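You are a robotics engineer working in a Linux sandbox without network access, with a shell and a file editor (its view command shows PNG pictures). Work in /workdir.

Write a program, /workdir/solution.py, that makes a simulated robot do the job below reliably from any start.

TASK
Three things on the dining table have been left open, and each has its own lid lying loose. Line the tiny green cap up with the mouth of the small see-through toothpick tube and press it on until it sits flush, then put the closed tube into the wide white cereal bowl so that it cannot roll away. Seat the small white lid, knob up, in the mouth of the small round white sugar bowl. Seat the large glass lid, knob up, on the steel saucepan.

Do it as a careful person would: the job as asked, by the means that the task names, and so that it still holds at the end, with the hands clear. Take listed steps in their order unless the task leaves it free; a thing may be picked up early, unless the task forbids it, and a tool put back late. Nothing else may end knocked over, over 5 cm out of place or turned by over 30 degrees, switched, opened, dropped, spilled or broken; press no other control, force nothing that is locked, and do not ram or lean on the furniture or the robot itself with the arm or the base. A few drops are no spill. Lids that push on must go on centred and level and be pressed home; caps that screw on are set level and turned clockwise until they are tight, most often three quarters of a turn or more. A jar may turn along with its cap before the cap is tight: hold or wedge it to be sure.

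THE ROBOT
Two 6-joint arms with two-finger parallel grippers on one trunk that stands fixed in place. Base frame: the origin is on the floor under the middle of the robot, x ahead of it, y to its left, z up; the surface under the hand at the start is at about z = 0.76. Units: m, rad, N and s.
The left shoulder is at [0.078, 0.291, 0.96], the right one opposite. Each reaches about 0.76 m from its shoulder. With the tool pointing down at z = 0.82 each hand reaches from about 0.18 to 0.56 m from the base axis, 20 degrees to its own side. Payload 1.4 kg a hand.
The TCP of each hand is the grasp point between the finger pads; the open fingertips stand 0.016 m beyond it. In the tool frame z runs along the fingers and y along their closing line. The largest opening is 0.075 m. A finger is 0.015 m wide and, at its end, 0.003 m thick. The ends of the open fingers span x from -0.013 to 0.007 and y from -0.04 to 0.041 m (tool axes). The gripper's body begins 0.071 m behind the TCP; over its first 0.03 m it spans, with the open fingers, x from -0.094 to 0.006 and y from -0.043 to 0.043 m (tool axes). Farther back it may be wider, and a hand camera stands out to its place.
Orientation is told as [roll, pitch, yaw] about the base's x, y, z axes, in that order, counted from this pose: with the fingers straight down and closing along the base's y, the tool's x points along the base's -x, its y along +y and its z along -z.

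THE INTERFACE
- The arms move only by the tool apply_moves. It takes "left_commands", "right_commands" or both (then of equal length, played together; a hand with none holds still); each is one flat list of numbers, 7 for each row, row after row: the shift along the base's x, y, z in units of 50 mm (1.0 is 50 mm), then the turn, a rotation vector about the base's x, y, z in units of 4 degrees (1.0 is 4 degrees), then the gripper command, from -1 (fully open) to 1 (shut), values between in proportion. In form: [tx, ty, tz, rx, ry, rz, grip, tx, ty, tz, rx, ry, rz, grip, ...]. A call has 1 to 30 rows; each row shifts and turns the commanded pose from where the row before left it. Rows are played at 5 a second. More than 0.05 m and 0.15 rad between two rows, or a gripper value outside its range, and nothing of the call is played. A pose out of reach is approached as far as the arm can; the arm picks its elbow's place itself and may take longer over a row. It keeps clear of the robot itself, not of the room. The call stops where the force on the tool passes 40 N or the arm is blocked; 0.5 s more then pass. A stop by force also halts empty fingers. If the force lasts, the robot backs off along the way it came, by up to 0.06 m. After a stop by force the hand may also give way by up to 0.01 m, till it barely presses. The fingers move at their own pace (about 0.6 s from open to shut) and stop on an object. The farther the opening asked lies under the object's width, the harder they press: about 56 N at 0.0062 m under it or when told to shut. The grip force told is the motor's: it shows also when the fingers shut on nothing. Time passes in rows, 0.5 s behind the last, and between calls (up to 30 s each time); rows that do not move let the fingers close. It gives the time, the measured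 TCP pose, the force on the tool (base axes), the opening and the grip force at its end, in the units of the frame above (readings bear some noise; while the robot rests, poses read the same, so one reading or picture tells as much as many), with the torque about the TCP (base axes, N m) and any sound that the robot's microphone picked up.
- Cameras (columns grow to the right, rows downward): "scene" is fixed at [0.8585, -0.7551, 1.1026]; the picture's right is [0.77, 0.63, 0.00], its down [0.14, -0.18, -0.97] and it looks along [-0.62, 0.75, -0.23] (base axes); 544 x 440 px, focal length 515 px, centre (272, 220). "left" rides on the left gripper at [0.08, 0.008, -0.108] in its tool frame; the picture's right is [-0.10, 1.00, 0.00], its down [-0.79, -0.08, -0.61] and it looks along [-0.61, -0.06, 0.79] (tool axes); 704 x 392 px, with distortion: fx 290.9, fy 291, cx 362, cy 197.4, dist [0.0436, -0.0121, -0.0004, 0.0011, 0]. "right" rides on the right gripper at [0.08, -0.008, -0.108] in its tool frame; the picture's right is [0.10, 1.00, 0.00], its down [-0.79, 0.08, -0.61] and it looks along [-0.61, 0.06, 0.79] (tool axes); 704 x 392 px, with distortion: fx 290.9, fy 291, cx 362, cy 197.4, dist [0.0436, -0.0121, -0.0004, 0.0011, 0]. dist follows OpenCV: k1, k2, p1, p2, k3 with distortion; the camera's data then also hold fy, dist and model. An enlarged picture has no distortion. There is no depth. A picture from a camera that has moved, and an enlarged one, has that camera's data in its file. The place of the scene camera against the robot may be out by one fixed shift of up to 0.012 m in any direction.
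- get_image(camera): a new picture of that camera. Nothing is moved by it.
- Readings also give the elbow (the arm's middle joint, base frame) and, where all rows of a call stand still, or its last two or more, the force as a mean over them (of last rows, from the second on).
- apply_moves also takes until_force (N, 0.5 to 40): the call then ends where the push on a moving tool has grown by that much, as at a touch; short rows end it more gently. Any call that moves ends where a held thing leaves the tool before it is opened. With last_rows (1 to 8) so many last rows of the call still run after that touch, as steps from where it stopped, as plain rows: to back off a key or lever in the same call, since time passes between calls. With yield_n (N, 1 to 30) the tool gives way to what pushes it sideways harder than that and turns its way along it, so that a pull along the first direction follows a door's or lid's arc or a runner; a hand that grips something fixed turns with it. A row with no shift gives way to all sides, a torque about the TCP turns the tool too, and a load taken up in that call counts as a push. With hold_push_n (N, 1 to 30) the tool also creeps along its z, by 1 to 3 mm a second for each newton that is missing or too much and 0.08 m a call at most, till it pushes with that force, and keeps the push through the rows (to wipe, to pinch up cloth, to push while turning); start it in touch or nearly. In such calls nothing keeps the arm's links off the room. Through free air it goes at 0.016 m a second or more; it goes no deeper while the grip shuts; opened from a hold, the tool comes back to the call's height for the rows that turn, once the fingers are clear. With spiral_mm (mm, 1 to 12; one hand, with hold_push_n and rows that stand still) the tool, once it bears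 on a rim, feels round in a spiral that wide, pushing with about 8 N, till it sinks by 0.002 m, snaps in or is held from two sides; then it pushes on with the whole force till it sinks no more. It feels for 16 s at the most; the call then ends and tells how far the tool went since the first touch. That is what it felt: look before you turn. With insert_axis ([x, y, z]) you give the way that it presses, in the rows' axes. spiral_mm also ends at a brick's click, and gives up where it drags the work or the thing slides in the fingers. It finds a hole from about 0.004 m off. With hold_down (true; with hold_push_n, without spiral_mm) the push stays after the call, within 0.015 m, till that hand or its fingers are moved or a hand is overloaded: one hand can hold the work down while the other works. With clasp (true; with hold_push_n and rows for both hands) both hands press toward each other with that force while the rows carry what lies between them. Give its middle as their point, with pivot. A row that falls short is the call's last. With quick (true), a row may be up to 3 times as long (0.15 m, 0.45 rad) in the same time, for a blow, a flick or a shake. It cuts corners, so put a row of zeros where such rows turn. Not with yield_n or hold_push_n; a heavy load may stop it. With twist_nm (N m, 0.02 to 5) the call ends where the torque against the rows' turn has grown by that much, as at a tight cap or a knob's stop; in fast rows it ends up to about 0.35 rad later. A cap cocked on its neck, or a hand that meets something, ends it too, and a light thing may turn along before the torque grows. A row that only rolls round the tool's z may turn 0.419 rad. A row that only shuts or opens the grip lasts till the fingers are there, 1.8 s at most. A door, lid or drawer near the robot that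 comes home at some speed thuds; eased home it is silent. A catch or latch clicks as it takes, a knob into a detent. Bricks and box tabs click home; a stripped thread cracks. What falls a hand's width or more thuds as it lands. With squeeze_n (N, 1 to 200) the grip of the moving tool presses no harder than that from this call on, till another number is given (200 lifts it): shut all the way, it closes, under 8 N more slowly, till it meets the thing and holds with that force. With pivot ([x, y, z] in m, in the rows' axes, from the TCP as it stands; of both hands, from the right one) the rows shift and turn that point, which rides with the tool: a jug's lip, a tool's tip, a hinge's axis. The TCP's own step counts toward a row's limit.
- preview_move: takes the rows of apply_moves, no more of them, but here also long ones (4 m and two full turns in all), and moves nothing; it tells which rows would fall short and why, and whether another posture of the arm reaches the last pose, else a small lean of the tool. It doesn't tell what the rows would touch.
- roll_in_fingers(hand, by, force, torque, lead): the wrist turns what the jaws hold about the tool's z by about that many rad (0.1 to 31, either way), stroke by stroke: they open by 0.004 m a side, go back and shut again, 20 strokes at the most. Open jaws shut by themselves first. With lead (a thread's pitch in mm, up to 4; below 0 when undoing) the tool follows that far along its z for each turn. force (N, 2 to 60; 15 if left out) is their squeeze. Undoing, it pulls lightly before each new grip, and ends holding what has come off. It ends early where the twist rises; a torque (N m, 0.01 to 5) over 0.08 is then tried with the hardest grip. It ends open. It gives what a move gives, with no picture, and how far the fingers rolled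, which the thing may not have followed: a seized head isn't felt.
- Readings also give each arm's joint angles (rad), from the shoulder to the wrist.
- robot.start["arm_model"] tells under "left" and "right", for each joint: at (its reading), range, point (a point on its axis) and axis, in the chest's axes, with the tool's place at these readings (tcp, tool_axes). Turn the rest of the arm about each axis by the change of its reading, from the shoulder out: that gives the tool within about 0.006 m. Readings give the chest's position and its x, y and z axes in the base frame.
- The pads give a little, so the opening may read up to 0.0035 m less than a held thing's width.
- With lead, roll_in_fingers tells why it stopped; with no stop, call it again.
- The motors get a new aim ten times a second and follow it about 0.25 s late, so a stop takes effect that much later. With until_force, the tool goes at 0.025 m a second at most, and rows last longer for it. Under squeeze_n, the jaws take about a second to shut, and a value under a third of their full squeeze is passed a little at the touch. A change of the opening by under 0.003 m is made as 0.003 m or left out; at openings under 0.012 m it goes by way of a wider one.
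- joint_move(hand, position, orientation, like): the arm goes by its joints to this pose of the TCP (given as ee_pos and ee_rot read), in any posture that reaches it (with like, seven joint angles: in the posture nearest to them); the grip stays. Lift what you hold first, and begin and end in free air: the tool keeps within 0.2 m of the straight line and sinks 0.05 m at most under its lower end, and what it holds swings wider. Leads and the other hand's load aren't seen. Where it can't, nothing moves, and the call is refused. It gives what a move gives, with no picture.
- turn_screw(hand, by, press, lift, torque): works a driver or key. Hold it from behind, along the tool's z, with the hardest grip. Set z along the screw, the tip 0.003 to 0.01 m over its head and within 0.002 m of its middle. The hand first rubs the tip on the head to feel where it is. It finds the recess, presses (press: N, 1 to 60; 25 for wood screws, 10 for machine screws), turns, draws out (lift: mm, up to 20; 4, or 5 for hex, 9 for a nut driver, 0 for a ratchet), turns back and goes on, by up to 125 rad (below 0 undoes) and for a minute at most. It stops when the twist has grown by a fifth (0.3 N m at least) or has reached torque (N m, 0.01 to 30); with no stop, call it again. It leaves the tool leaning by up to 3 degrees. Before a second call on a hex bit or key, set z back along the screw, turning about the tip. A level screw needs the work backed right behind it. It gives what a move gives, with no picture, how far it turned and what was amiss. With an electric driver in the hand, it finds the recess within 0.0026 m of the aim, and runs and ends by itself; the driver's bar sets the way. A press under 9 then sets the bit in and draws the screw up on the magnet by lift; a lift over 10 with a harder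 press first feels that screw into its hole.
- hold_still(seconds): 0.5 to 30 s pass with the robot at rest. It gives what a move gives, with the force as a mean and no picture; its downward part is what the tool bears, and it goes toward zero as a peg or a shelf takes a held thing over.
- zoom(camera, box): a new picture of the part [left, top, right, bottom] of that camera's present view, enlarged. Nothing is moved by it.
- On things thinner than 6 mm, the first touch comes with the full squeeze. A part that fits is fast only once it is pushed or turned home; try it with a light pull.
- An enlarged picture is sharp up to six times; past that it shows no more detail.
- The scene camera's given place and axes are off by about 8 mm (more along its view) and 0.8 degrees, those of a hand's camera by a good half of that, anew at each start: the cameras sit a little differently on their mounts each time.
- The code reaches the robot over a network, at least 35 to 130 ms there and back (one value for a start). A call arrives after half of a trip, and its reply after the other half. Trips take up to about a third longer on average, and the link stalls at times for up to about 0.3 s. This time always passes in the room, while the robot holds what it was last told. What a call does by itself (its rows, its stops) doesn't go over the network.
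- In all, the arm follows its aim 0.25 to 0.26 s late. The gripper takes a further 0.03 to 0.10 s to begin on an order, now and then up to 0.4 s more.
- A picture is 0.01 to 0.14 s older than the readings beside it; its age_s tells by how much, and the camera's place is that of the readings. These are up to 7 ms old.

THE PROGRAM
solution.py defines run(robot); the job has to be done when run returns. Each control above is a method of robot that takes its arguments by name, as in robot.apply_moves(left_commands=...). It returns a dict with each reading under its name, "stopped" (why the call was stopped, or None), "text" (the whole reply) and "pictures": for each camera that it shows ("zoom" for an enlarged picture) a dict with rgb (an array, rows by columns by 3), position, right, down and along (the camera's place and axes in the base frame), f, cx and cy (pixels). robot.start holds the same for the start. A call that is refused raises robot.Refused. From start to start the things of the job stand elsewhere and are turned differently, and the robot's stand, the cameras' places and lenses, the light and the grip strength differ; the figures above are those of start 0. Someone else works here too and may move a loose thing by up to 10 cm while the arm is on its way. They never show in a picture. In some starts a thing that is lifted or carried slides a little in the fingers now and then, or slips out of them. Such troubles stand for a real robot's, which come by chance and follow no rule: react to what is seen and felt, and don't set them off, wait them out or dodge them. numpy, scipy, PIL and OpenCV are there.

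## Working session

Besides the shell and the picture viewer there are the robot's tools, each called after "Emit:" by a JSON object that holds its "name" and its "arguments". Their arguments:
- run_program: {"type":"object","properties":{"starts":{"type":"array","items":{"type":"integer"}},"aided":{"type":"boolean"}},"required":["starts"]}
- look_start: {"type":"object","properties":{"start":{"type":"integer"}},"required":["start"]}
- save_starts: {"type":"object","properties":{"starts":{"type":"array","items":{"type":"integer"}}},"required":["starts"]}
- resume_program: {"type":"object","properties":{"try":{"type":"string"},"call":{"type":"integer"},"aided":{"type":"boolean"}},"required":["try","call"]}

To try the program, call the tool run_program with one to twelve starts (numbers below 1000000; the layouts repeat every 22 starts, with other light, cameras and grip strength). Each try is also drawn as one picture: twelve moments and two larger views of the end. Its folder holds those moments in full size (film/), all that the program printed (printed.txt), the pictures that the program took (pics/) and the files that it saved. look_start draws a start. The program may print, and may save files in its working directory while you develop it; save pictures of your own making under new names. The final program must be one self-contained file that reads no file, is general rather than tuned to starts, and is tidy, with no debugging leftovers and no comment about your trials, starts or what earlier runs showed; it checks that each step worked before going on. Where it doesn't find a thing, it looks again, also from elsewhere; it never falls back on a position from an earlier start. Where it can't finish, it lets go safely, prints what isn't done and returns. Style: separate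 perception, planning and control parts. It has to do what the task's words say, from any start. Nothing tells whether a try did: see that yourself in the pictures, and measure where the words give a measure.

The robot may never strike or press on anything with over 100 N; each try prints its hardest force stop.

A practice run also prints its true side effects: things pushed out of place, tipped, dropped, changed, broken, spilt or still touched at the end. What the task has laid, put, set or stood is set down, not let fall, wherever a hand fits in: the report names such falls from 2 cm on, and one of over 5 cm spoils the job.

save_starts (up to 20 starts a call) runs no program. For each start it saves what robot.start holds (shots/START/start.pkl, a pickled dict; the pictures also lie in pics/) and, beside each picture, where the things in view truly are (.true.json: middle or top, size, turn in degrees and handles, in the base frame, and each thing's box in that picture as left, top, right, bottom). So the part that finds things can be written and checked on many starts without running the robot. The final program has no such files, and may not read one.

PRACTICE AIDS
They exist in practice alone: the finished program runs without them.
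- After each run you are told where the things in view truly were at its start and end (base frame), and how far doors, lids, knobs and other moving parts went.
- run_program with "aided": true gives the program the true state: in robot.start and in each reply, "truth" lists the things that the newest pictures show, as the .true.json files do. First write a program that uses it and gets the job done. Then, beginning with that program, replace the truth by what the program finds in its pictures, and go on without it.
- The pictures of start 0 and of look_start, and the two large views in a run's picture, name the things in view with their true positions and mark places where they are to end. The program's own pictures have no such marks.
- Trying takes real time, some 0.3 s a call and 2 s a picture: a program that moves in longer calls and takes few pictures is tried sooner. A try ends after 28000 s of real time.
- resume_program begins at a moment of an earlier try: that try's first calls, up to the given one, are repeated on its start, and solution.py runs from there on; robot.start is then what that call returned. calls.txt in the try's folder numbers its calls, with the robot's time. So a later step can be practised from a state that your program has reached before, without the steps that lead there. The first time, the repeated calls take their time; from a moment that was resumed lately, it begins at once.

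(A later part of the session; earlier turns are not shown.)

```bash
cd /workdir && cat src/f_plan.py src/g_control.py
```

```text
# ---------------------------------------------------------------------------------------------------------------------
# Planning
# ---------------------------------------------------------------------------------------------------------------------

CLUTTER_TOP = TABLE + 0.115
TURNS = np.array([pose(rotation([0, 0, angle]), np.zeros(3)) for angle in np.arange(0, 360, 7.5) * DEG])
SEATS = {"sugar lid": 57.9 * MM, "glass lid": 81.5 * MM}

# How a thing is taken: the leans that suit its use (degrees, the best first), the gripped point along its axis, how far
# beyond the TCP that point lies at the least, the thing's width there, and the squeeze (N).
Grip = namedtuple("Grip", "leans station depth width squeeze")
GRIPS = {
    "tube": Grip((120, 110, 130, 100, 138), 11 * MM, 8 * MM, 20 * MM, 35),
    "cap": Grip((20, 30, 40, 50, 60, 75, 90), 11.5 * MM, 8 * MM, 22 * MM, 35),
    "closed tube": Grip((20, 35, 50, 65, 90, -90, 115, -115, -65), 46 * MM, 8 * MM, 22 * MM, 35),
    "sugar lid": Grip((15, 25, 35, 42, 49, 56, 63), 31.5 * MM, 8.5 * MM, 19 * MM, 30),
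    "glass lid": Grip((15, 25, 35, 42, 49, 56, 63), 53 * MM, 2 * MM, 40 * MM, 55),
}
ANY_LEAN = range(-165, 181, 15)
SPREAD = 22 * MM

Grasp = namedtuple("Grasp", "hand local pose merit")


def hold(lean, station, depth):
    """A thing's pose in the tool frame. Its axis runs across the closing line and leans by `lean` from pointing at the
    wrist, away from the camera; the point `station` along it lies between the pads, `depth` beyond the TCP."""
    R = rotation([0, np.pi + lean, 0])
    return pose(R, np.array([-1.5 * MM, 0, depth]) - R[:, 2] * station)


def tool_for(place, local, near):
    """The tool pose that has a round thing, held as `local`, at `place`; of all turns about its axis, that nearest to `near`."""
    turn = inverse(place) @ near @ local
    return place @ pose(rotation([0, 0, np.arctan2(turn[1, 0] - turn[0, 1], turn[0, 0] + turn[1, 1])]), np.zeros(3)) @ inverse(local)


def clearance(points, things):
    """The least gap between each set of points and the things."""
    gaps = [thing.shape.gap(apply(inverse(thing.pose), points)).min(axis=-1) for thing in things]
    return np.min(gaps + [np.full(points.shape[:-2], 0.04)], axis=0)


def first_fitting(merits, fits, batch=40, most=4000):
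    """The index of the greatest finite merit among those that pass the costly test `fits`, or None."""
    order = np.argsort(-merits)[:min(most, np.isfinite(merits).sum())]
    for first in range(0, len(order), batch):
        passed = order[first:first + batch][fits(order[first:first + batch])]
        if len(passed):
            return passed[0]


class Planner:
    """Chooses grasps, places and ways from what the world knows. A method returns None where there is no choice."""

    def __init__(self, world):
        self.world = world

    def standing(self, *but):
        return [thing for thing in self.world.things.values() if thing.known and not thing.holder and thing not in but]

    def load(self, hand):
        """Points on the hand and on what it holds, in the tool frame."""
        held = [apply(thing.local, thing.shape.surface()) for thing in self.world.held_by(hand)]
        return np.vstack([Gripper.surface(hand.opening)] + held)

    def room(self, poses, opening, *but):
        """How freely an empty hand fits at these tool poses (m): the fingers' ends may come nearer than the rest."""
        points = Gripper.surface(opening)
        ends = points[:, 2] > -0.012
        placed, things = carried(poses, points), self.standing(*but)
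        return np.min([placed[..., ends, 2].min(axis=-1) - TABLE + 6 * MM, placed[..., ~ends, 2].min(axis=-1) - TABLE,
                       clearance(placed[..., ends, :], things) + 3 * MM, clearance(placed[..., ~ends, :], things)], axis=0)

    def free_floor(self, point, *but):
        """How far (m) the table under a point is free of things."""
        return min([np.linalg.norm((point - thing.middle)[:2]) - thing.shape.radius for thing in self.standing(*but)] + [1.0])

    def gap_to_other(self, hand, points):
        other = self.world.other(hand)
        return Gripper.gap(apply(inverse(other.pose), points), other.opening).min(axis=-1)

    def ease(self, hand, poses, thing):
        """How easily a hand can be at these tool poses, open round the thing, and draw back; -inf where it can't."""
        opening = GRIPS[thing.name].width + SPREAD
        margin = np.min([hand.margin(T) for T in (poses, ahead(poses, -0.06), raised(poses, 0.04))], axis=0)
        slope, ease = np.abs(poses[:, 2, 1]), np.full(len(poses), -np.inf)
        kept = np.nonzero((margin > 0) & (slope < 0.3))[0]
        if len(kept):
            room = np.minimum(self.room(poses[kept], opening, thing), self.room(ahead(poses[kept], -0.035), opening, thing))
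            ease[kept] = np.where(room > 7.5 * MM, np.minimum(margin[kept], 0.4) + 0.1 * margin[kept] - slope[kept], -np.inf)
            ease[kept] += 15 * np.minimum(room, 0.02)
        return ease

    def easiest(self, hand, thing, place, local):
        """The easiest way to have the thing, held as `local`, at `place`."""
        poses = place @ TURNS @ inverse(local)
        ease = self.ease(hand, poses, thing)
        return Grasp(hand, local, poses[ease.argmax()], ease.max())

    def grasp(self, thing, hands, target=None, leans=None, place=None):
        """The best grasp of a thing (lying at `place`) with one of the hands, such that it can be set down at `target`."""
        grip, found = GRIPS[thing.name], []
        for hand, (rank, lean) in itertools.product(hands, enumerate(leans or grip.leans)):
            for depth in grip.depth + np.array([0, 1.5, 3]) * MM:
                grasp = self.easiest(hand, thing, thing.pose if place is None else place, hold(lean * DEG, grip.station, depth))
                merit = grasp.merit if target is None else min(grasp.merit, self.easiest(hand, thing, target, grasp.local).merit)
                if np.isfinite(merit):
                    found.append(grasp._replace(merit=merit - (0 if leans else 0.03 * rank) - 40 * (depth - grip.depth)))
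                    break
        return max(found, key=lambda grasp: grasp.merit, default=None)

    def pair_hands(self, tube, cap):
        """Which hand is to take the tube; the other takes the cap."""
        def merit(thing, hand):
            grasp = self.grasp(thing, [hand])
            return grasp.merit if grasp else -9

        if tube.holder or cap.holder:
            return tube.holder or self.world.other(cap.holder)
        return max(self.world.hands.values(), key=lambda hand: merit(tube, hand) + merit(cap, self.world.other(hand))
                   + hand.sign * (tube.middle[1] - cap.middle[1]))

    def meeting(self, tube, cap):
        """The two tool poses at which the hands have the cap home on the tube, low over a free part of the table. The
        joints have room there, the hands are well apart, and the two cameras watch from different sides."""
        toward = cap.holder.sign
        axes = [level_direction(toward * heading * DEG) * np.cos(rise * DEG) + UP * np.sin(rise * DEG)
                for heading in (50, 70, 90, 110, 130) for rise in (10, 20, 32, 45)]
        mouths = [np.array([x, y, TABLE + z]) for x in np.arange(0.40, 0.57, 0.04) for y in np.arange(-0.12, 0.13, 0.04)
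                  for z in (0.06, 0.08, 0.1, 0.13, 0.16)]
        places = np.array([ahead(along_axis(mouth, axis), -tube.shape.height) for mouth in mouths for axis in axes])
        turns = TURNS[::2]
        tools = {tube: turns @ inverse(tube.local), cap: ahead(turns, CAP_HOME) @ inverse(cap.local)}
        body, scores = np.vstack(Gripper.hulls(0.022)[-4:]), {}
        for thing, own in tools.items():
            poses = places[:, None] @ own
            lowest = (poses[..., 2, :3] @ body.T).min(axis=-1) + poses[..., 2, 3]
            scores[thing] = np.minimum(thing.holder.margin(poses), 0.55) - 9 * (lowest < TABLE + 0.02)
        against, surface = inverse(tools[tube][0]) @ tools[cap], Gripper.surface(0.022)
        apart = Gripper.gap(carried(against, surface[surface[:, 2] < -0.02]), 0.022).min(axis=-1)
        pairing = 0.25 * np.sqrt(1 - np.minimum(against[:, 1, 1] ** 2, 1)) + 10 * np.minimum(apart - 0.03, 0)
        between = (np.arange(len(turns)) - np.arange(len(turns))[:, None]) % len(turns)
        first, second = scores[tube][:, :, None], scores[cap][:, None]
        total = np.where(np.minimum(first, second) > 0.1, np.minimum(first, second) + 0.2 * (first + second) + pairing[between], -np.inf)
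        i, j = np.divmod(total.reshape(len(places), -1).argmax(axis=1), len(turns))
        poses = np.stack([places @ tools[tube][i], places @ tools[cap][j], ahead(places, 0.06) @ tools[cap][j]], axis=1)
        centres = np.repeat(mouths, len(axes), axis=0)
        floor = np.repeat([min(self.free_floor(mouth), 0.07) for mouth in mouths], len(axes))
        way = np.linalg.norm(centres - (tube.middle + cap.middle) / 2, axis=1)
        merits = total.max(axis=(1, 2)) - 2.5 * centres[:, 2] + 6 * floor - 0.7 * way
        best = first_fitting(merits, lambda k: self.room(poses[k], 0.04).min(axis=1) > 0.02)
        return None if best is None else poses[best, :2]

    def bedding(self, hand, local, tube, bowl):
        """The tool pose that has the tube, held as `local`, lowest in the bowl."""
        heading = heading_of(bowl.middle[:2] - hand.kinematics.base)
        axes = np.array([tool_axes(heading + turn * DEG, tilt * DEG, spin * DEG) for turn in range(-30, 31, 15)
                         for tilt in range(0, 86, 5) for spin in range(-90, 91, 15)])
        axes = axes[np.abs(axes[:, 2, 1]) < 0.45]
        spots = np.array([(back, height) for back in np.arange(-0.008, 0.045, 0.008) for height in np.arange(0.021, 0.066, 0.003)])
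        back, height = np.repeat(spots, len(axes), axis=0).T
        poses = np.tile(np.eye(4), (len(back), 1, 1))
        poses[:, :3, :3] = np.tile(axes, (len(spots), 1, 1))
        poses[:, :3, 3] = (bowl.pose[:3, 3] - back[:, None] * level_direction(heading) + height[:, None] * UP
                           - poses[:, :3, :3] @ apply(local, tube.shape.middle))
        margin = np.minimum(hand.margin(poses), hand.margin(raised(poses, 0.07)))
        merits = 0.02 * np.minimum(margin, 0.3) - height - 0.05 * np.abs(back) - 0.008 * np.abs(poses[:, 2, 1])
        merits[margin < 0] = -np.inf
        surface = apply(local, tube.shape.surface())

        def fits(k):
            placed = carried(poses[k], surface)
            passed = (clearance(placed, [bowl]) > 1.5 * MM) & (placed[..., 2].min(axis=1) > TABLE + VESSEL_FLOOR)
            for lift in (0, 0.02, 0.05):
                if passed.any():
                    passed[passed] = self.room(raised(poses[k][passed], lift), 0.036) > 7 * MM
            return passed

        best = first_fitting(merits, fits, 200, 60000)
        return None if best is None else poses[best]

    def resting_place(self, thing):
        """A tool pose that has a held thing on a free part of the table, lying so that it is easy to take again."""
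        hand, shape = thing.holder, thing.shape
        spots = [np.array([x, y, TABLE]) for x in np.arange(0.37 + shape.radius, 0.6, 0.03) for y in np.arange(-0.3, 0.31, 0.03)]
        spots = [spot for spot in spots if self.free_floor(spot) > shape.radius + 0.035 and hand.sign * spot[1] > -0.07]
        spots.sort(key=lambda spot: np.linalg.norm(spot - thing.middle) + thing.small * np.linalg.norm(spot - [0.44, 0, TABLE]))
        choices = []
        for spot in spots[:12:3]:
            for R in thing.kind.rests:
                place = pose(R, spot + UP * shape.resting_height(R) - R @ shape.middle)
                way = self.easiest(hand, thing, raised(place, 1.5 * MM), thing.local)
                if np.isfinite(way.merit):
                    again = self.grasp(thing, self.world.hands.values(), place=place)
                    choices.append((way.merit + (again.merit if again else -9), way.pose))
            if choices and max(merit for merit, _ in choices) > 0:
                break
        return max(choices, key=lambda choice: choice[0])[1] if choices else None

    def viewpoint(self, hand, point, distance, size):
        """A near tool pose whose camera has a thing of this size at the point in free view."""
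        heading = heading_of(point[:2] - hand.kinematics.base)
        axes = np.array([tool_axes(heading + turn * DEG, tilt * DEG, spin * DEG) for turn in range(-90, 91, 15)
                         for tilt in range(0, 61, 10) for spin in range(-60, 61, 30)])
        sight = axes @ unit([-0.45, 0, 1])
        poses = np.array([pose(R, point - distance * way - R @ hand.mount[:3, 3]) for R, way in zip(axes, sight)])
        steps = np.array([difference(T, hand.pose) for T in poses])
        merits = -np.linalg.norm(steps[:, :3], axis=1) - 0.1 * np.linalg.norm(steps[:, 3:], axis=1) - 0.15 * sight[:, 2]
        merits[hand.margin(poses) < 0.03] = -np.inf

        def fits(k):
            lines = point - sight[k, None] * np.linspace(size, distance, 30)[:, None]
            return (self.room(poses[k], hand.opening) > 0.025) & (clearance(lines, self.standing()) > 0.012)

        best = first_fitting(merits, fits)
        return None if best is None else poses[best]

    def lookouts(self):
        """Hands and tool poses whose cameras cover the table's work area between them."""
        views = [(0.38, 0.20, 1.04, -15, 20), (0.29, 0.28, 1.0, 0, 0), (0.47, 0.11, 1.0, -35, 20), (0.42, 0.33, 1.04, 5, 20),
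                 (0.30, 0.12, 1.0, -20, 3), (0.52, 0.26, 1.02, -10, 30)]
        return [(hand, pose(tool_axes(hand.sign * heading * DEG, tilt * DEG), [x, hand.sign * y, z]))
                for x, y, z, heading, tilt in views for hand in self.world.hands.values()]

    def nearest_hand(self, thing):
        return min(self.world.hands.values(), key=lambda hand: np.linalg.norm(thing.middle[:2] - hand.kinematics.base))

    def parking(self, hand):
        return pose(tool_axes(0, 15 * DEG), [0.34, hand.sign * 0.33, 1.02])

    def out_of_way(self, hand, work):
        """Where a hand is to wait while the other goes to the tool pose `work`; None if it can stay."""
        def aside(T):
            return hand.sign * (T[..., 1, 3] - work[1, 3])

        if not self.world.held_by(hand):
            return self.parking(hand) if aside(hand.pose) < 0.26 else None
        if aside(hand.pose) > 0.15:
            return None
        base, now = hand.kinematics.base, hand.pose[:3, 3]
        shifts = np.array(list(itertools.product((0, -0.05, -0.1), hand.sign * np.arange(0.02, 0.4, 0.02), (0, 0.03, 0.06, 0.1))))
        poses = np.array([advanced(hand.pose, np.r_[shift, 0, 0, heading_of((now + shift)[:2] - base) - heading_of(now[:2] - base)])
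                          for shift in shifts])
        merits = np.array([3 * min(self.free_floor(T[:3, 3]), 0.04) - 2 * max(0.38 - T[0, 3], 0) for T in poses])
        merits -= np.linalg.norm(shifts, axis=1) + shifts[:, 2]
        merits[(aside(poses) < 0.16) | (hand.margin(poses) < 0.03)] = -np.inf
        best = first_fitting(merits, lambda k: clearance(carried(poses[k], self.load(hand)), self.standing()) > 0.025)
        return self.parking(hand) if best is None else poses[best]

    def route(self, hand, goal):
        """Tool poses that lead up, across and down to the goal. A load crosses no higher than it has to."""
        points, things = self.load(hand), self.standing()

        def lowest(T):
            return apply(T, points)[:, 2].min()

        all_known = all(thing.sure for thing in self.world.things.values() if not thing.small)
        floor = np.clip(lowest(goal), TABLE + 0.028, CLUTTER_TOP) if self.world.held_by(hand) and all_known else CLUTTER_TOP
        for level in floor + np.arange(0, 0.13, 0.015):
            first, last = (raised(T, max(0.0, level - lowest(T))) for T in (hand.pose, goal))
            across = hand.kinematics.sweep(first, last)
            swept = carried(np.array([first] + across), points).reshape(-1, 3)
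            if swept[:, 2].min() > floor - 0.008 and clearance(swept, things) > 0.018:
                break
        return [first] + across + [goal]


# ---------------------------------------------------------------------------------------------------------------------
# Control
# ---------------------------------------------------------------------------------------------------------------------

class Trouble(Exception):
    """Something went wrong that a new attempt may mend."""


class Arms:
    """Moves the hands to true poses, and passes the readings on to the world. A hand's aim is the pose that its motors
    are told; the joints are springs with friction that draw the hand toward it."""

    ROW_UNITS = np.repeat([0.05, 4 * DEG], 3)
    STIFFNESS = np.array([80.0, 80, 80, 10, 10, 10])
    LAG = np.array([2.5, 9.5, 7, 4.5, 3.5, 3.5]) / 1000

    def __init__(self, robot, world):
        self.robot, self.world = robot, world
        self.aims = {hand: hand.reading for hand in world.hands.values()}
        self.grips = dict.fromkeys(self.aims, -1.0)
        self.snapped = False

    def take_charge(self):
        """Tells each arm to stay where it is, so that its aim is known exactly."""
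        for hand, aim in self.aims.items():
            angles = Rotation.from_matrix(aim[:3, :3] @ TOOL_DOWN.T).as_euler("xyz")
            with contextlib.suppress(self.robot.Refused):
                self.note(self.robot.joint_move(hand=hand.side, position=aim[:3, 3].tolist(), orientation=angles.tolist()))

    def rows(self, hand, aims, pace):
        """The aim after each row on the way through these aims, kept within the arm's reach."""
        rows = [self.aims[hand]]
        for aim in aims:
            start, step = rows[-1], difference(aim, rows[-1])
            count = int(np.ceil(max(np.linalg.norm(step[:3]) / 0.04, np.linalg.norm(step[3:]) / 0.12) / pace - 0.01))
            rows += [hand.kinematics.within_reach(advanced(start, step * (k + 1) / count)) for k in range(count)]
        return rows[1:]

    def commands(self, tables):
        return {hand.side + "_commands": [float(value) for step in map(difference, rows, [self.aims[hand]] + rows)
                                          for value in (*step / self.ROW_UNITS, self.grips[hand])]
                for hand, rows in tables.items()}

    def play(self, tables, rest=2, **options):
        """Plays the hands' rows together and lets them come to rest."""
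        count = max(map(len, tables.values())) + rest
        tables = {hand: rows + (rows[-1:] or [self.aims[hand]]) * (count - len(rows)) for hand, rows in tables.items()}
        for first in range(0, count, 30):
            part = {hand: rows[first:first + 30] for hand, rows in tables.items()}
            try:
                reply = self.robot.apply_moves(**self.commands(part), **options)
            except self.robot.Refused as refusal:
                raise Trouble(str(refusal)) from refusal
            self.note(reply)
            for hand, rows in part.items():
                fell_short = reply["stopped"] or f"{hand.side} hand out of reach" in reply["text"]
                self.aims[hand] = hand.reading if fell_short else rows[-1]
            if reply["stopped"]:
                self.note(self.robot.hold_still(seconds=1.0))
            self.check_loads()
            if reply["stopped"]:
                raise Trouble(reply["stopped"])

    def note(self, reply):
        self.world.note_readings(reply)
        for sound in re.findall(r"snap|pop", " ".join(re.findall(r"^heard.*", reply["text"], re.MULTILINE))):
            self.snapped = sound == "snap"

    def check_loads(self):
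        lost = [thing for hand in self.aims if hand.opening < 8 * MM for thing in self.world.held_by(hand)]
        for thing in lost:
            self.world.lose(thing)
        if lost:
            raise Trouble(f"the {lost[0].name} slipped out of the fingers")

    def strain_for(self, hand, q, force, point):
        """How far the joints' aims must lie off their angles q to push with a force at a point of the tool frame."""
        twists = hand.kinematics.chain(q)[1]
        return twists.T @ np.r_[force, np.cross(apply(hand.kinematics.tool(q), point), force)] / self.STIFFNESS

    def steer(self, hand, path, keep):
        """Aims that take a hand through true poses, allowing for its load and for the lag of each joint. With `keep`,
        a joint keeps whatever greater strain it has built up."""
        def sag(q):
            return sum(self.strain_for(hand, q, UP * thing.kind.weight, apply(thing.local, thing.shape.middle))
                       for thing in self.world.held_by(hand))

        kinematics, aims = hand.kinematics, []
        q = kinematics.joints(hand.reading)[0]
        strain = kinematics.joints(self.aims[hand])[0] - q - sag(q)
        if not keep:
            strain = np.clip(strain, -self.LAG, self.LAG)
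        for T in path:
            before, q = q, kinematics.joints(hand.reading_for(T))[0]
            way = np.sign(q - before) * (np.abs(q - before) > 0.0012)
            strain = strain + way * np.clip(self.LAG - way * strain, 0, 2 * self.LAG)
            aims.append(kinematics.tool(q + sag(q) + strain))
        return aims

    def follow(self, hand, path, pace=1.0):
        """Takes a hand straight from one true pose of the path to the next."""
        self.play({hand: self.rows(hand, self.steer(hand, path, False), pace)})

    def creep(self, hand, path, pace=0.25):
        """Like follow, for short ways: what the hand still lacks is added to its strain."""
        self.play({hand: self.rows(hand, self.steer(hand, path, True), pace)}, rest=1)

    def settle(self, hand, goal, tolerance=MM, tries=4):
        """Creeps until a hand is at a true pose."""
        for _ in range(tries):
            error = difference(goal, hand.pose)
            if np.linalg.norm(error[:3]) < tolerance and np.linalg.norm(error[3:]) < tolerance / 0.05:
                break
            self.creep(hand, [goal])

    def relax(self, hand, sink=0.0):
        """Takes the strain off an arm by aiming where it is, or a little lower."""
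        self.play({hand: self.rows(hand, [raised(hand.reading, -sink)], 0.15)}, rest=1)

    def open(self, hand, opening=Gripper.WIDEST):
        grip = 1 - 2 * opening / Gripper.WIDEST
        if grip != self.grips[hand]:
            self.grips[hand] = grip
            self.play({hand: []}, rest=3)

    def shut(self, hand, squeeze):
        self.grips[hand] = 1.0
        self.play({hand: []}, rest=3, squeeze_n=squeeze)

    def press_together(self, hand, other, point, direction, forces):
        """Has `hand` push along a direction and `other` push back at the same point, with each of the forces in turn
        until a snap is heard, and then eases off."""
        stands = {own: (own.kinematics.joints(own.reading)[0], own.reading[:3, :3] @ own.pose[:3, :3].T @ direction * sign,
                        apply(inverse(own.pose), point)) for own, sign in ((hand, 1), (other, -1))}

        def ramp(force):
            ends = {own: own.kinematics.tool(q + self.strain_for(own, q, force * way, at)) for own, (q, way, at) in stands.items()}
            return {own: [own.kinematics.within_reach(advanced(self.aims[own], difference(end, self.aims[own]) * k / 7))
                          for k in range(1, 8)] for own, end in ends.items()}

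        for force in forces:
            if "near the other arm" in self.robot.preview_move(**self.commands(ramp(force)))["text"]:
                break
            self.play(ramp(force), rest=3)
            if self.snapped:
                break
        self.play(ramp(1.5))
```

```bash
cd /workdir && cat src/h_job.py
```

```text
# ---------------------------------------------------------------------------------------------------------------------
# The job: skills that join perception, planning and control, and the steps made of them
# ---------------------------------------------------------------------------------------------------------------------

class Missing(Trouble):
    """A thing wasn't found from any of the lookouts."""


def need(result, otherwise):
    """Passes on a result, or raises Trouble if there is none."""
    if result is None or result is False:
        raise Trouble(otherwise)
    return result


class Skills:
    """Finding, taking, carrying and setting down things."""

    def __init__(self, robot):
        self.world = World(robot.start)
        self.eyes, self.planner, self.arms = Eyes(robot, self.world), Planner(self.world), Arms(robot, self.world)
        self.hands, self.things = list(self.world.hands.values()), self.world.things

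    def free_hands(self):
        return [hand for hand in self.hands if not self.world.held_by(hand)]

    def go(self, hand, goal):
        held = self.world.held_by(hand)
        self.arms.follow(hand, self.planner.route(hand, goal), 0.7 if held else 1.0)
        for thing in held:
            self.world.loosen(thing, 0.2)

    def travel(self, hand, goal):
        """Takes a hand to a tool pose, once the other is out of its way."""
        other = self.world.other(hand)
        aside = self.planner.out_of_way(other, goal)
        if aside is not None:
            self.go(other, aside)
        self.go(hand, goal)

    def locate(self, *things):
        """Looks from one place after another until all these things are found. Returns whether they were."""
        for thing in things:
            if not thing.sure and thing.last_seen is not None and self.free_hands():
                self.look_at(thing, 0.26, *things)
        for hand, lookout in self.planner.lookouts():
            if all(thing.sure for thing in things):
                break
            if hand in self.free_hands():
                self.arms.open(hand)
                self.travel(hand, lookout)
                self.eyes.glance(hand, *things)
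        return all(thing.sure for thing in things)

    def require(self, *things):
        if not self.locate(*things):
            raise Missing("can't find the " + " or the ".join(thing.name for thing in things if not thing.sure))

    def look_at(self, thing, distance, *wanted):
        """Has the nearest free hand look where a thing was last seen. Returns that hand, or None if none can."""
        for hand in sorted(self.free_hands(), key=lambda hand: np.linalg.norm(hand.pose[:3, 3] - thing.last_seen)):
            viewpoint = self.planner.viewpoint(hand, thing.last_seen, distance, thing.shape.size + 0.02)
            if viewpoint is not None:
                self.arms.open(hand)
                self.travel(hand, viewpoint)
                self.eyes.glance(hand, *wanted)
                return hand

    def confirm(self, hand, *things):
        """Makes sure from close by that the things are where they are believed to be."""
        seen = self.eyes.inspect(hand, *things)
        if not all(seen):
            seen = self.eyes.inspect(hand, *things)
        for thing, there in zip(things, seen):
            if not there and not thing.holder:
                thing.sure = False
        need(all(seen), "the " + things[np.argmin(seen)].name + " isn't where it was")

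    def close_in(self, hand, thing, local, near):
        """Brings an open hand from close by round a thing, watching it all the way, and grips it."""
        grip = GRIPS[thing.name]

        def goal():
            return tool_for(thing.pose, local, near)

        self.arms.open(hand, grip.width + SPREAD)
        for distance in (0.03, 0.012):
            self.arms.follow(hand, [ahead(goal(), -distance)], 0.5)
            self.confirm(hand, thing)
        self.arms.settle(hand, goal(), 1.5 * MM, 3)
        self.confirm(hand, thing)
        self.arms.settle(hand, goal(), 1.2 * MM, 4)
        need(np.linalg.norm(difference(goal(), hand.pose)[:3]) < 3.5 * MM or None, f"the fingers didn't get round the {thing.name}")
        off = apply(inverse(hand.pose) @ thing.pose, UP * grip.station) - apply(local, UP * grip.station)
        self.arms.shut(hand, grip.squeeze)
        if abs(hand.opening - grip.width) > 4 * MM:
            self.arms.open(hand, grip.width + SPREAD)
            self.world.loosen(thing)
            raise Trouble(f"the grip on the {thing.name} missed")
        self.world.place(thing, hand.pose @ shifted(local, off * [1, 0, 1]), np.array([1.5, 0.4, 1.5]) * MM,
                         np.array([1, 2, 1]) * DEG, hand)

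    def pick(self, thing, hands, target=lambda: None, leans=None):
        """Takes a thing up with one of the hands, in such a way that it can be set down at `target`."""
        grasp = None
        for _ in range(4):
            self.require(thing)
            planned = need(self.planner.grasp(thing, hands, target(), leans), f"no way to grip the {thing.name}")
            if grasp and planned.hand is grasp.hand and np.linalg.norm(difference(planned.pose, grasp.pose) * np.repeat([1, 0.06], 3)) < 0.025:
                break
            grasp = planned
            self.arms.open(grasp.hand)
            self.travel(grasp.hand, raised(ahead(grasp.pose, -0.05), 0.025))
            self.eyes.glance(grasp.hand)
            if not all(self.eyes.inspect(grasp.hand, thing)):
                thing.sure, grasp = False, None
                self.eyes.glance(planned.hand, thing)
        else:
            raise Trouble(f"the {thing.name} can't be made out from close by")
        hand = planned.hand
        self.close_in(hand, thing, planned.local, planned.pose)
        back = 0.02 if thing.small else 0.0
        self.arms.follow(hand, [raised(ahead(hand.pose, -back / 2), 0.012), raised(ahead(hand.pose, -back), 0.028)], 0.35)
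        self.world.jolt(hand)
        self.eyes.inspect(hand, thing)

    def let_go(self, hand, opening, shift, turn):
        """Opens a hand; what it held then stands about there, with these standard errors."""
        self.world.jolt(hand)
        for thing in self.world.held_by(hand):
            self.world.place(thing, thing.pose, shift, turn)
            thing.last_seen = thing.middle
        self.arms.open(hand, opening)

    def lower(self, hand, goal):
        """Lowers a held thing onto what bears it at the tool pose `goal`, and takes the strain off the arm."""
        for height in (5, 1, -3):
            self.arms.creep(hand, [raised(goal, height * MM)], 0.1)
        self.arms.relax(hand, 2 * MM)

    def put_down(self, hand):
        """Sets what a hand holds down on the table."""
        thing = self.world.held_by(hand)[0]
        goal = need(self.planner.resting_place(thing), f"no free place for the {thing.name}")
        self.travel(hand, raised(goal, 0.025))
        self.eyes.glance(hand)
        self.arms.settle(hand, raised(goal, 10 * MM), 2 * MM, 3)
        self.lower(hand, goal)
        self.let_go(hand, GRIPS[thing.name].width + SPREAD, 3 * MM, 4 * DEG)
        self.arms.follow(hand, [ahead(hand.pose, -0.05)], 0.5)
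        thing.sure = False

    def fetch(self, thing, hands, target=lambda: None):
        """Picks a thing up; one that lies so that it can't be gripped for its use is first laid anew."""
        self.require(thing)
        if thing.small and not self.planner.grasp(thing, hands):
            for hand in self.hands:
                if self.world.held_by(hand) and not self.planner.grasp(thing, hands, leans=ANY_LEAN):
                    self.put_down(hand)
            self.pick(thing, self.free_hands(), leans=ANY_LEAN)
            self.put_down(thing.holder)
        self.pick(thing, hands, target)

    def park(self):
        for hand in self.free_hands():
            if np.linalg.norm(difference(self.planner.parking(hand), hand.pose)[:3]) > 0.05:
                self.go(hand, self.planner.parking(hand))


class Capping:
    """Puts the cap on the tube, with one in each hand."""

    TILT = 15 * DEG

    def __init__(self, skills):
        self.skills, self.world, self.eyes, self.arms, self.planner = skills, skills.world, skills.eyes, skills.arms, skills.planner
        self.tube, self.cap, self.closed = (skills.things[name] for name in ("tube", "cap", "closed tube"))

    def watch(self):
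        """Looks at tube and cap from both hands. Returns whether each was seen from the hand that holds the other."""
        return [self.eyes.inspect(own.holder, own, other)[1] for own, other in ((self.tube, self.cap), (self.cap, self.tube))]

    def mouth(self):
        """The tube's mouth, with z along the tube and x away from the camera of the cap's hand."""
        z = self.tube.axis
        y = unit(np.cross(z, self.tube.middle - self.cap.holder.camera[:3, 3]))
        return pose(np.column_stack([np.cross(y, z), y, z]), apply(self.tube.pose, UP * self.tube.shape.height))

    def offer(self, x, z, tilt):
        """The tool pose that has the cap's rim at x, z (mm) from the mouth, with its far side tilted up."""
        place = self.mouth() @ pose(rotation([0, -tilt, 0]), np.array([x, 0, z]) * MM)
        return tool_for(place, self.cap.local, self.cap.holder.pose)

    def rim(self):
        """Where the middle of the cap's rim is (mm) from the mouth."""
        return apply(inverse(self.mouth()), self.cap.pose[:3, 3]) / MM

    def fetch_both(self):
        self.skills.require(self.tube, self.cap)
        hand = self.planner.pair_hands(self.tube, self.cap)
        for thing, own in ((self.cap, self.world.other(hand)), (self.tube, hand)):
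            if not thing.holder:
                self.skills.fetch(thing, [own])

    def line_up(self):
        """Brings the cap, tilted, just before the mouth."""
        tube, cap, hand = self.tube, self.cap, self.cap.holder
        poses = self.planner.meeting(tube, cap)
        if poses is None:
            self.skills.put_down(hand)
            self.skills.put_down(tube.holder)
            raise Trouble("the hands can't bring cap and tube together as they hold them")
        self.skills.travel(tube.holder, poses[0])
        self.skills.go(hand, shifted(poses[1], tube.axis * 0.065))
        for z, tilt in ((25, self.TILT), (11, self.TILT)):
            need(any(self.watch()), "cap and tube can't be made out together")
            self.arms.follow(hand, [self.offer(-3, z, tilt)], 0.4)
        for _ in range(6):
            seen = self.watch()
            if any(seen) and np.all(np.abs(self.rim() - [-3, 0, 5.5]) < [1.3, 0.9, 1.5]):
                return
            self.arms.settle(hand, self.offer(-3, 5.5, self.TILT), 0.8 * MM, 3)
        need(any(seen), "cap and tube can't be made out together")

    def withdraw(self, why):
        self.arms.follow(self.cap.holder, [shifted(self.cap.holder.pose, self.tube.axis * 0.04)], 0.25)
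        raise Trouble(why)

    def slide_on(self):
        """Hooks the cap's low side over the neck, rights it and slides it down. The soft arms take up the excess."""
        hand = self.cap.holder
        stages = ((-3, -1.5, 1), (2.5, -4.5, 1), (2.5, -7, 0), (2, -17, 0))
        self.arms.creep(hand, [self.offer(x, z, tilt * self.TILT) for x, z, tilt in stages], 0.1)
        for _ in range(2):
            for thing in (self.tube, self.cap):
                self.world.loosen(thing, 0.15)
            self.watch()
            rim = self.rim()
            if self.arms.snapped or np.linalg.norm(rim[:2]) < 2.5 and rim[2] < -9:
                return
            if np.linalg.norm(rim[:2]) > 2.5 or rim[2] > -3:
                break
            self.arms.creep(hand, [self.offer(0, -17, 0)], 0.1)
        self.withdraw("the cap didn't go over the neck")

    def press_home(self):
        """Presses the cap until it snaps. The cap's hand keeps the closed tube and looks whether the cap sits flush."""
        tube, cap, closed = self.tube, self.cap, self.closed
        hand, other, local = cap.holder, tube.holder, tube.local
        for forces in ((12, 15, 18, 21), (18,)):
            self.arms.press_together(hand, other, cap.middle, -tube.axis, forces)
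            if not self.arms.snapped:
                self.withdraw("the cap won't go home")
            pressing, place = other.pose, ahead(cap.pose, -CAP_HOME)
            self.world.forget(tube)
            self.world.forget(cap)
            self.world.place(closed, place, MM, 2 * DEG, hand)
            self.arms.open(other, GRIPS["tube"].width + SPREAD)
            self.arms.follow(other, [ahead(pressing, -0.02), raised(ahead(pressing, -0.06), 0.01)], 0.4)
            gap = self.eyes.cap_gap(hand, closed)
            if gap is None or gap < 1.2 * MM or len(forces) == 1:
                return
            self.world.place(cap, ahead(closed.pose, CAP_HOME), MM, 2 * DEG, hand)
            self.world.place(tube, ahead(closed.pose, -gap), MM, 2 * DEG, hand)
            self.world.forget(closed)
            self.skills.close_in(other, tube, local, pressing)

    def __call__(self):
        if not self.arms.snapped:
            self.world.forget(self.closed)
            self.fetch_both()
            self.line_up()
            self.slide_on()
        if self.tube.holder and self.cap.holder:
            self.press_home()


class Job:
    PATIENCE = 8

    def __init__(self, robot):
        self.skills = skills = Skills(robot)
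        self.world, self.eyes, self.arms, self.planner, self.things = skills.world, skills.eyes, skills.arms, skills.planner, skills.things

    def survey(self):
        for hand, view in self.eyes.wide.items():
            self.eyes.calibrate(hand, view)
            self.eyes.review(hand, view)
        self.arms.take_charge()
        self.skills.locate(*(thing for thing in self.things.values() if thing.name != "closed tube"))

    def stow_tube(self):
        """Caps the tube and lays it in the cereal bowl."""
        skills, tube, bowl = self.skills, self.things["closed tube"], self.things["cereal bowl"]
        Capping(skills)()
        skills.require(tube, bowl)
        if self.in_bowl(tube, bowl):
            return
        nearest = self.planner.nearest_hand(bowl)
        if tube.holder and tube.holder is not nearest and self.planner.bedding(tube.holder, tube.local, tube, bowl) is None:
            skills.put_down(tube.holder)
        if not tube.holder:
            skills.fetch(tube, [nearest])
        hand = tube.holder

        def bedding():
            return need(self.planner.bedding(hand, tube.local, tube, bowl), "the hand can't reach into the cereal bowl")

        planned = bedding()
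        skills.travel(hand, raised(planned, 0.075))
        self.eyes.glance(hand)
        self.eyes.inspect(hand, tube)
        skills.confirm(hand, bowl)
        goal = bedding()
        need(bool(np.linalg.norm(difference(goal, planned)[:3]) < 0.04), "the cereal bowl has moved")
        self.arms.follow(hand, [raised(goal, 0.06), raised(goal, 0.03), raised(goal, 0.012)], 0.5)
        self.arms.settle(hand, raised(goal, 8 * MM), 2.5 * MM, 2)
        skills.lower(hand, goal)
        skills.let_go(hand, 0.036, 8 * MM, 10 * DEG)
        self.arms.follow(hand, [raised(ahead(hand.pose, -0.008), 0.008), raised(ahead(hand.pose, -0.015), 0.085)], 0.4)
        self.world.lose(tube)
        skills.require(tube)
        need(self.in_bowl(tube, bowl), "the tube isn't in the cereal bowl")

    @staticmethod
    def in_bowl(tube, bowl):
        return bool(not tube.holder and np.linalg.norm((tube.middle - bowl.middle)[:2]) < 0.6 * bowl.shape.radius)

    @staticmethod
    def seated(lid, vessel):
        off = lid.pose[:3, 3] - ahead(vessel.pose, SEATS[lid.name])[:3, 3]
        return bool(not lid.holder and np.linalg.norm(off[:2]) < 0.012 and abs(off[2]) < 4 * MM
                    and angle_between(lid.axis, vessel.axis) < np.arctan(2.6 * MM / lid.shape.radius) + 0.6 * DEG)

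    def seat_lid(self, lid, vessel):
        """Seats a lid, knob up, on its vessel."""
        skills = self.skills
        skills.require(lid, vessel)
        if self.seated(lid, vessel):
            return

        def seat():
            return along_axis(vessel.pose[:3, 3] + UP * SEATS[lid.name])

        if not lid.holder:
            skills.fetch(lid, skills.free_hands(), seat)
        hand = lid.holder
        skills.require(vessel)
        way = self.planner.easiest(hand, lid, seat(), lid.local)
        if not np.isfinite(way.merit):
            skills.put_down(hand)
            raise Trouble(f"the {vessel.name} is out of reach with the {lid.name} held so")

        def goal(height):
            return raised(tool_for(seat(), lid.local, way.pose), height)

        skills.travel(hand, goal(0.035))
        planned = seat()
        self.eyes.glance(hand)
        skills.confirm(hand, lid, vessel)
        need(bool(np.linalg.norm(difference(seat(), planned)[:3]) < 0.025), f"the {vessel.name} has moved")
        self.arms.follow(hand, [goal(0.018)], 0.5)
        skills.confirm(hand, lid, vessel)
        self.arms.settle(hand, goal(0.011), MM, 3)
        skills.confirm(hand, lid, vessel)
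        self.arms.settle(hand, goal(0.009), MM, 3)
        skills.lower(hand, goal(0))
        skills.let_go(hand, GRIPS[lid.name].width + SPREAD, 4 * MM, 4 * DEG)
        self.arms.follow(hand, [raised(ahead(hand.pose, -0.02), 0.003), raised(ahead(hand.pose, -0.05), 0.035)], 0.4)
        skills.confirm(skills.look_at(lid, 0.2 + lid.shape.radius) or hand, lid)
        need(self.seated(lid, vessel), f"the {lid.name} doesn't sit right")

    def attempt(self, step, *things):
        """Tries a step until it works, and leaves the hands empty. Returns whether it worked."""
        patience = self.PATIENCE
        while patience > 0:
            try:
                step(*things)
                return True
            except Trouble as trouble:
                print(f"Trouble: {trouble}")
                patience -= 4 if isinstance(trouble, Missing) else 1
        self.empty_hands()
        return False

    def empty_hands(self):
        for hand in self.skills.hands * 3:
            if self.world.held_by(hand):
                with contextlib.suppress(Trouble):
                    self.skills.put_down(hand)

    def run(self):
        things = self.things
        with contextlib.suppress(Trouble):
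            self.survey()
        done = {"tube in the cereal bowl": self.attempt(self.stow_tube)}
        for lid, vessel in (("sugar lid", "sugar bowl"), ("glass lid", "saucepan")):
            done[f"{lid} on the {vessel}"] = self.attempt(self.seat_lid, things[lid], things[vessel])
        done["hands clear"] = self.attempt(self.skills.park)
        missing = [name for name, ok in {"cap on the tube": self.arms.snapped, **done}.items() if not ok]
        print("Not done: " + ", ".join(missing) if missing else "All done.")


def run(robot):
    Job(robot).run()
```

```bash
cd /workdir && cat exp/hooks.py show.py
```

```text
import pickle, time, os, traceback, copy
np.set_printoptions(precision=4,suppress=True,linewidth=220)
_LOG=open('log.txt','w'); _REC=[]; _ST={'calls':0,'clock':0,'truth':{},'pic':None,'depth':0,'npic':0}; _STATES={}
def log(*a): print(f"[{_ST['calls']:3d} {_ST['clock']:5.1f}]",*a,file=_LOG,flush=True)
TN={'sugar bowl lid':'sugar lid','sugar bowl':'sugar bowl','toothpick tube':'tube','cereal bowl':'cereal bowl','saucepan lid':'glass lid','saucepan':'saucepan'}
def truthd(tr):
    return {('cap' if t['name']=='lid' and t['size'][0]<0.03 else TN.get(t['name'])):t for t in tr}
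def mm(v): return np.round(np.asarray(v)*1000,1)
def deg(v): return np.round(np.degrees(v),1)
class Spy:
    def __init__(s,r):
        s.r=r; s.start=r.start; s.Refused=r.Refused
        if r.start.get('truth'): _ST['truth'].update(truthd(r.start['truth']))
    def __getattr__(s,name):
        f=getattr(s.r,name)
        def g(**k):
            try: r=f(**k)
            except s.Refused as e:
                log('   REFUSED',name,str(e)[:300]); raise
            if _ST['clock']>globals().get('LIMIT',560) or _ST.get('troubles',0)>globals().get('TROUBLES',4): log('DEV LIMIT'); print('dev limit'); raise SystemExit
            _ST['calls']+=1; _ST['clock']=r.get('clock',_ST['clock'])
            if r.get('truth'): _ST['truth'].update(truthd(r['truth']))
            if r.get('pictures') and name in('zoom','get_image'): _ST['pic']=(_ST['calls'],list(r['pictures'])[0]); _ST['npic']+=1
            if name not in('zoom','get_image'):
                ex=[l for l in r['text'].split('\n') if not l.startswith(('left_','right_','clock','chest','truth','left joints allow','right joints allow'))]
                o={a:b for a,b in k.items() if not a.endswith('commands')}
                sides=[a[:-9] for a in k if a.endswith('commands')]
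                log('   mv' if name=='apply_moves' else '   '+name,*[f"{d[0]}{len(k[d+'_commands'])//7} {mm(r[d+'_ee_pos']).round().astype(int)} F{np.round(r.get(d+'_mean force',r[d+'_ft_force']),0).astype(int)} o{r[d+'_opening']*1000:.1f}" for d in sides if d+'_ee_pos' in r],o or '',r.get('stopped') or '',[l[:400] for l in ex if l.strip() and l!=r.get('stopped')] or '')
            return r
        return g
def _state(W):
    return dict(P=W.P.astype(np.float32).copy(),hands={k:dict(offsets=h.offsets.copy(),play=h.play.copy(),mount=h.mount.copy(),reading=h.reading.copy(),opening=h.opening) for k,h in W.hands.items()},
      things={k:(t.holder.side if t.holder else None,None if t.local is None else t.local.copy(),t.sure,t.last_seen) for k,t in W.things.items()})
_fits=[]; _fc=fit_contour
def fit_contour(*a,**k):
    r=_fc(*a,**k)
    if r: _fits.append(r)
    return r
_vi=View.__init__
def _vinit(s,p): _vi(s,p); s.pic=_ST['pic']
View.__init__=_vinit
def _err(thing):
    tr=_ST['truth'].get(thing.name)
    return f" err {mm(thing.middle-np.array(tr['centre'])+([0,0.083,0] if thing.name=='saucepan' else 0))}" if tr else ''
def _wrap(name):
    f=getattr(Eyes,name)
    def g(s,hand,view,thing,*a,**k):
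        arg=thing; thing=getattr(arg,'thing',arg)
        before=_state(s.world); _fits.clear(); p0=thing.pose if thing.known else None; c0=hand.camera; t=time.process_time()
        res=f(s,hand,view,arg,*a,**k); ok=bool(res) or name=='_accept'
        fs=[arg.fit] if name=='_accept' else [res.fit] if name=='propose' and res else sorted(_fits,key=lambda f:-f.quality)
        if name=='track' and not ok and not fs: return res
        d=''
        if ok and p0 is not None and name=='track':
            a0=inverse(c0)@p0; a1=inverse(hand.camera)@thing.pose
            d=f"in {mm(apply(a1,thing.shape.middle)-apply(a0,thing.shape.middle))} {deg(angle_between(a0[:3,2],a1[:3,2]))}"
        if ok and name!='propose': d+=f" at {mm(thing.middle).round().astype(int)}"+(f" ax {np.round(thing.axis,2)}" if thing.small or thing.holder or thing.axis[2]<0.9998 else '')+_err(thing)
        if ok and name=='propose': d+=f" at {mm(apply(res.resting,thing.shape.middle)).round().astype(int)}"
        log(f"#{len(_REC)} {name} {hand.side[0]} {thing.name} {'OK' if ok else 'MISS'} f{view.f[0]:.0f} q{np.round([x.quality for x in fs[:2]],2)} c{fs[0].coverage if fs else 0:.2f} {d}"+(f" {time.process_time()-t:.1f}s" if time.process_time()-t>1 else ''))
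        _REC.append(dict(kind=name,side=hand.side,pic=view.pic,thing=thing.name,ok=ok,before=before,after=_state(s.world),args=(a,k),truth=copy.deepcopy(_ST['truth']),tips={h.side:n for h,n in s.tip_views.items()},
            fit=(inverse(view.pose)@fs[0].pose,fs[0].quality) if fs else None))
        return res
    setattr(Eyes,name,g)
for _n in ('track','_accept','propose'): _wrap(_n)
def _short(a):
    if isinstance(a,Thing): return a.name
    if isinstance(a,Hand): return a.side
    if isinstance(a,Grasp): return f"Grasp({a.hand.side} lean {np.degrees(np.arctan2(-a.local[0,2],-a.local[2,2])):.0f} {_short(a.pose)} m{a.merit:.2f})"
    if isinstance(a,np.ndarray) and a.shape==(4,4): return f"T{mm(a[:3,3]).round().astype(int)}z{np.round(a[:3,2],2)}"
    if isinstance(a,np.ndarray) and a.ndim==1: return str(np.round(a,3))
    if isinstance(a,(list,tuple)) or isinstance(a,np.ndarray): return '['+','.join(_short(x) for x in list(a)[:4])+']'
    if isinstance(a,float): return f'{a:.4f}'
    return '' if callable(a) else str(a)[:40]
def _trace(cls,name,result=False,save=False):
    f=getattr(cls,name)
    def g(s,*a,**k):
        if save: _save(name)
        if not result: log('>>',name,*map(_short,a))
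        t=time.process_time()
        try: r=f(s,*a,**k)
        except Trouble as e:
            if not getattr(e,'logged',0): log('!! TROUBLE in',name,e); e.logged=1; _ST['troubles']=_ST.get('troubles',0)+(4 if isinstance(e,Missing) else 1)
            raise
        if result: log('==',name,*map(_short,a[:2]),'->',_short(r),f'{time.process_time()-t:.1f}s' if time.process_time()-t>1 else '')
        return r
    setattr(cls,name,g)
def _save(tag):
    x=_ST['job']
    _STATES[_ST['calls']]=dict(tag=tag,state=_state(x.world),P=x.world.P.copy(),aims={h.side:T for h,T in x.arms.aims.items()},grips={h.side:g for h,g in x.arms.grips.items()},tips={h.side:n for h,n in x.eyes.tip_views.items()},snapped=x.arms.snapped)
for _c,_ns,_kw in ((Skills,'locate look_at close_in put_down let_go lower',{}),(Skills,'pick',dict(save=1)),(Capping,'fetch_both line_up slide_on press_home',dict(save=1)),(Job,'survey stow_tube seat_lid',dict(save=1)),
    (Capping,'rim',dict(result=1)),(Eyes,'cap_gap',dict(result=1)),(Arms,'press_together',dict(result=1)),(Planner,'meeting bedding resting_place viewpoint',dict(result=1))):
    for _n in _ns.split():
        if hasattr(_c,_n): _trace(_c,_n,**_kw)
_st=Arms.steer
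def _steer(s,hand,path,keep): _ST['goal']=(hand,path[-1]); return _st(s,hand,path,keep)
Arms.steer=_steer
_nt=Arms.note
def _note(s,reply):
    _nt(s,reply); g=_ST.pop('goal',None)
    if g:
        e=difference(g[0].pose,g[1])
        if np.linalg.norm(e[:3])<0.03: _LOG.seek(_LOG.tell()-1); print(f" off {mm(e[:3])} {deg(np.linalg.norm(e[3:]))}",file=_LOG,flush=True)
Arms.note=_note
_cg=Eyes.cap_gap
def _capgap(s,hand,th):
    before=_state(s.world); _fits.clear(); r=_cg(s,hand,th); log(f'#{len(_REC)} gapfits',np.round([f.quality for f in _fits],2),[mm((inverse(f.pose)@_fits[0].pose)[2,3]).item() for f in _fits[1:]])
    _REC.append(dict(kind='gap',side=hand.side,pic=_ST['pic'],thing=th.name,ok=True,before=before,after=before,args=((),{}),truth=copy.deepcopy(_ST['truth']),tips={h.side:n for h,n in s.tip_views.items()},fit=None)); return r
Eyes.cap_gap=_capgap
RESUME=globals().get('RESUME')
_ji=Job.__init__
def _jinit(s,robot):
    if RESUME:
        R=pickle.load(open(f'/workdir/runs/{RESUME[0]}/rec.pkl','rb')); robot.start=R['start']
    _ji(s,robot); _ST['job']=s; _ST['start']=dict(robot.start)
    if RESUME:
        d=R['states'][RESUME[1]]; W=s.world; W.P=d['P']; _ST['calls']=RESUME[1]
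        for k,h in W.hands.items():
            for a,b in d['state']['hands'][k].items(): setattr(h,a,b)
            s.arms.aims[h]=d['aims'][k]; s.arms.grips[h]=d['grips'][k]; s.eyes.tip_views[h]=d['tips'][k]
        for k,(hs,l,su,ls) in d['state']['things'].items(): t=W.things[k]; t.holder=W.hands[hs] if hs else None; t.local=l; t.sure=su; t.last_seen=ls
        s.arms.snapped=d['snapped']
        s.survey=lambda: exec(RESUME[2],globals(),dict(job=s,skills=s.skills,things=s.things))
Job.__init__=_jinit
_run=run
def run(robot):
    try: _run(Spy(robot))
    except SystemExit: pass
    except Exception: log(traceback.format_exc()); print(traceback.format_exc()[-700:])
    finally:
        log('END pics',_ST['npic'],'cpu',round(time.process_time()))
        pickle.dump(dict(rec=_REC,start=_ST.get('start'),states=_STATES),open('rec.pkl','wb'))
# show.py rundir idx... : overlays of recorded looks (after state red, prediction green)
exec(open('/workdir/lib.py').read())
class Fake: pass
def loadpic(d,pic,side):
    if pic:
        calls=[int(l.split()[0]) for l in open(d+'/calls.txt') if l.split()[-1] in('zoom','get_image')]
        fs=sorted([x for x in glob.glob(d+'/pics/*.png') if not os.path.basename(x).startswith('000')],key=lambda x:int(os.path.basename(x).split('_')[0]))
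        f=fs[calls.index(pic[0])-len(calls)][:-4]
    else: f=f'{d}/pics/000_{side}'
    p=json.load(open(f+'.json')); p['rgb']=cv2.imread(f+'.png')[:,:,::-1]; return p
def loadrun(d):
    R=pickle.load(open(d+'/rec.pkl','rb')); st=R['start']; st['pictures']=st.get('pictures') or {s:loadpic(d,None,s) for s in('left','right')}
    rb=Fake(); rb.start=st; W=World(st); return R['rec'],W,Eyes(rb,W)
def restore(W,E,r,which='before'):
    s=r[which]; W.P=s['P'].astype(float)
    for k,h in W.hands.items():
        for a,b in s['hands'][k].items(): setattr(h,a,np.copy(b) if isinstance(b,np.ndarray) else b)
        E.tip_views[h]=r['tips'][k]
    for k,(hs,l,*z) in s['things'].items(): t=W.things[k]; t.holder=W.hands[hs] if hs else None; t.local=None if l is None else l.copy(); t.sure=z[0] if z else l is not None
def rundir(a): return a if os.path.isdir(a) else sorted(glob.glob(f'/workdir/runs/*{a}*'))[-1]
if __name__=='__main__' and sys.argv[0].endswith('show.py'):
    d=rundir(sys.argv[1]); rec,W,E=loadrun(d); ims=[]; sc=1
    for a in sys.argv[2:]:
        if a.startswith('s='): sc=float(a[2:]); continue
        r=rec[int(a.rstrip('n'))]; v=View(loadpic(d,r['pic'],r['side'])); h=W.hands[r['side']]; th=W.things[r['thing']]
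        restore(W,E,r); pred=inverse(h.camera)@th.pose if th.known else None
        restore(W,E,r,'after'); E._aim(h,v,th)
        im=draw(v,[],1,f"#{a} {r['side']} {r['thing']} {r['ok']} q{r['fit'][1] if r['fit'] else 0:.2f}")
        if not a.endswith('n'):
          for T,col in ((pred,(0,200,0)),(r['fit'][0] if r['fit'] else None,(0,0,255))):
            if T is not None:
                P,_=v.contour(th.shape,v.pose@T)
                if len(P): dots(im,v.project(P[~v.hidden(P)]),1,col)
        ims.append(im)
    mont(ims,2 if sc>0.7 else 3,sc=sc)
```

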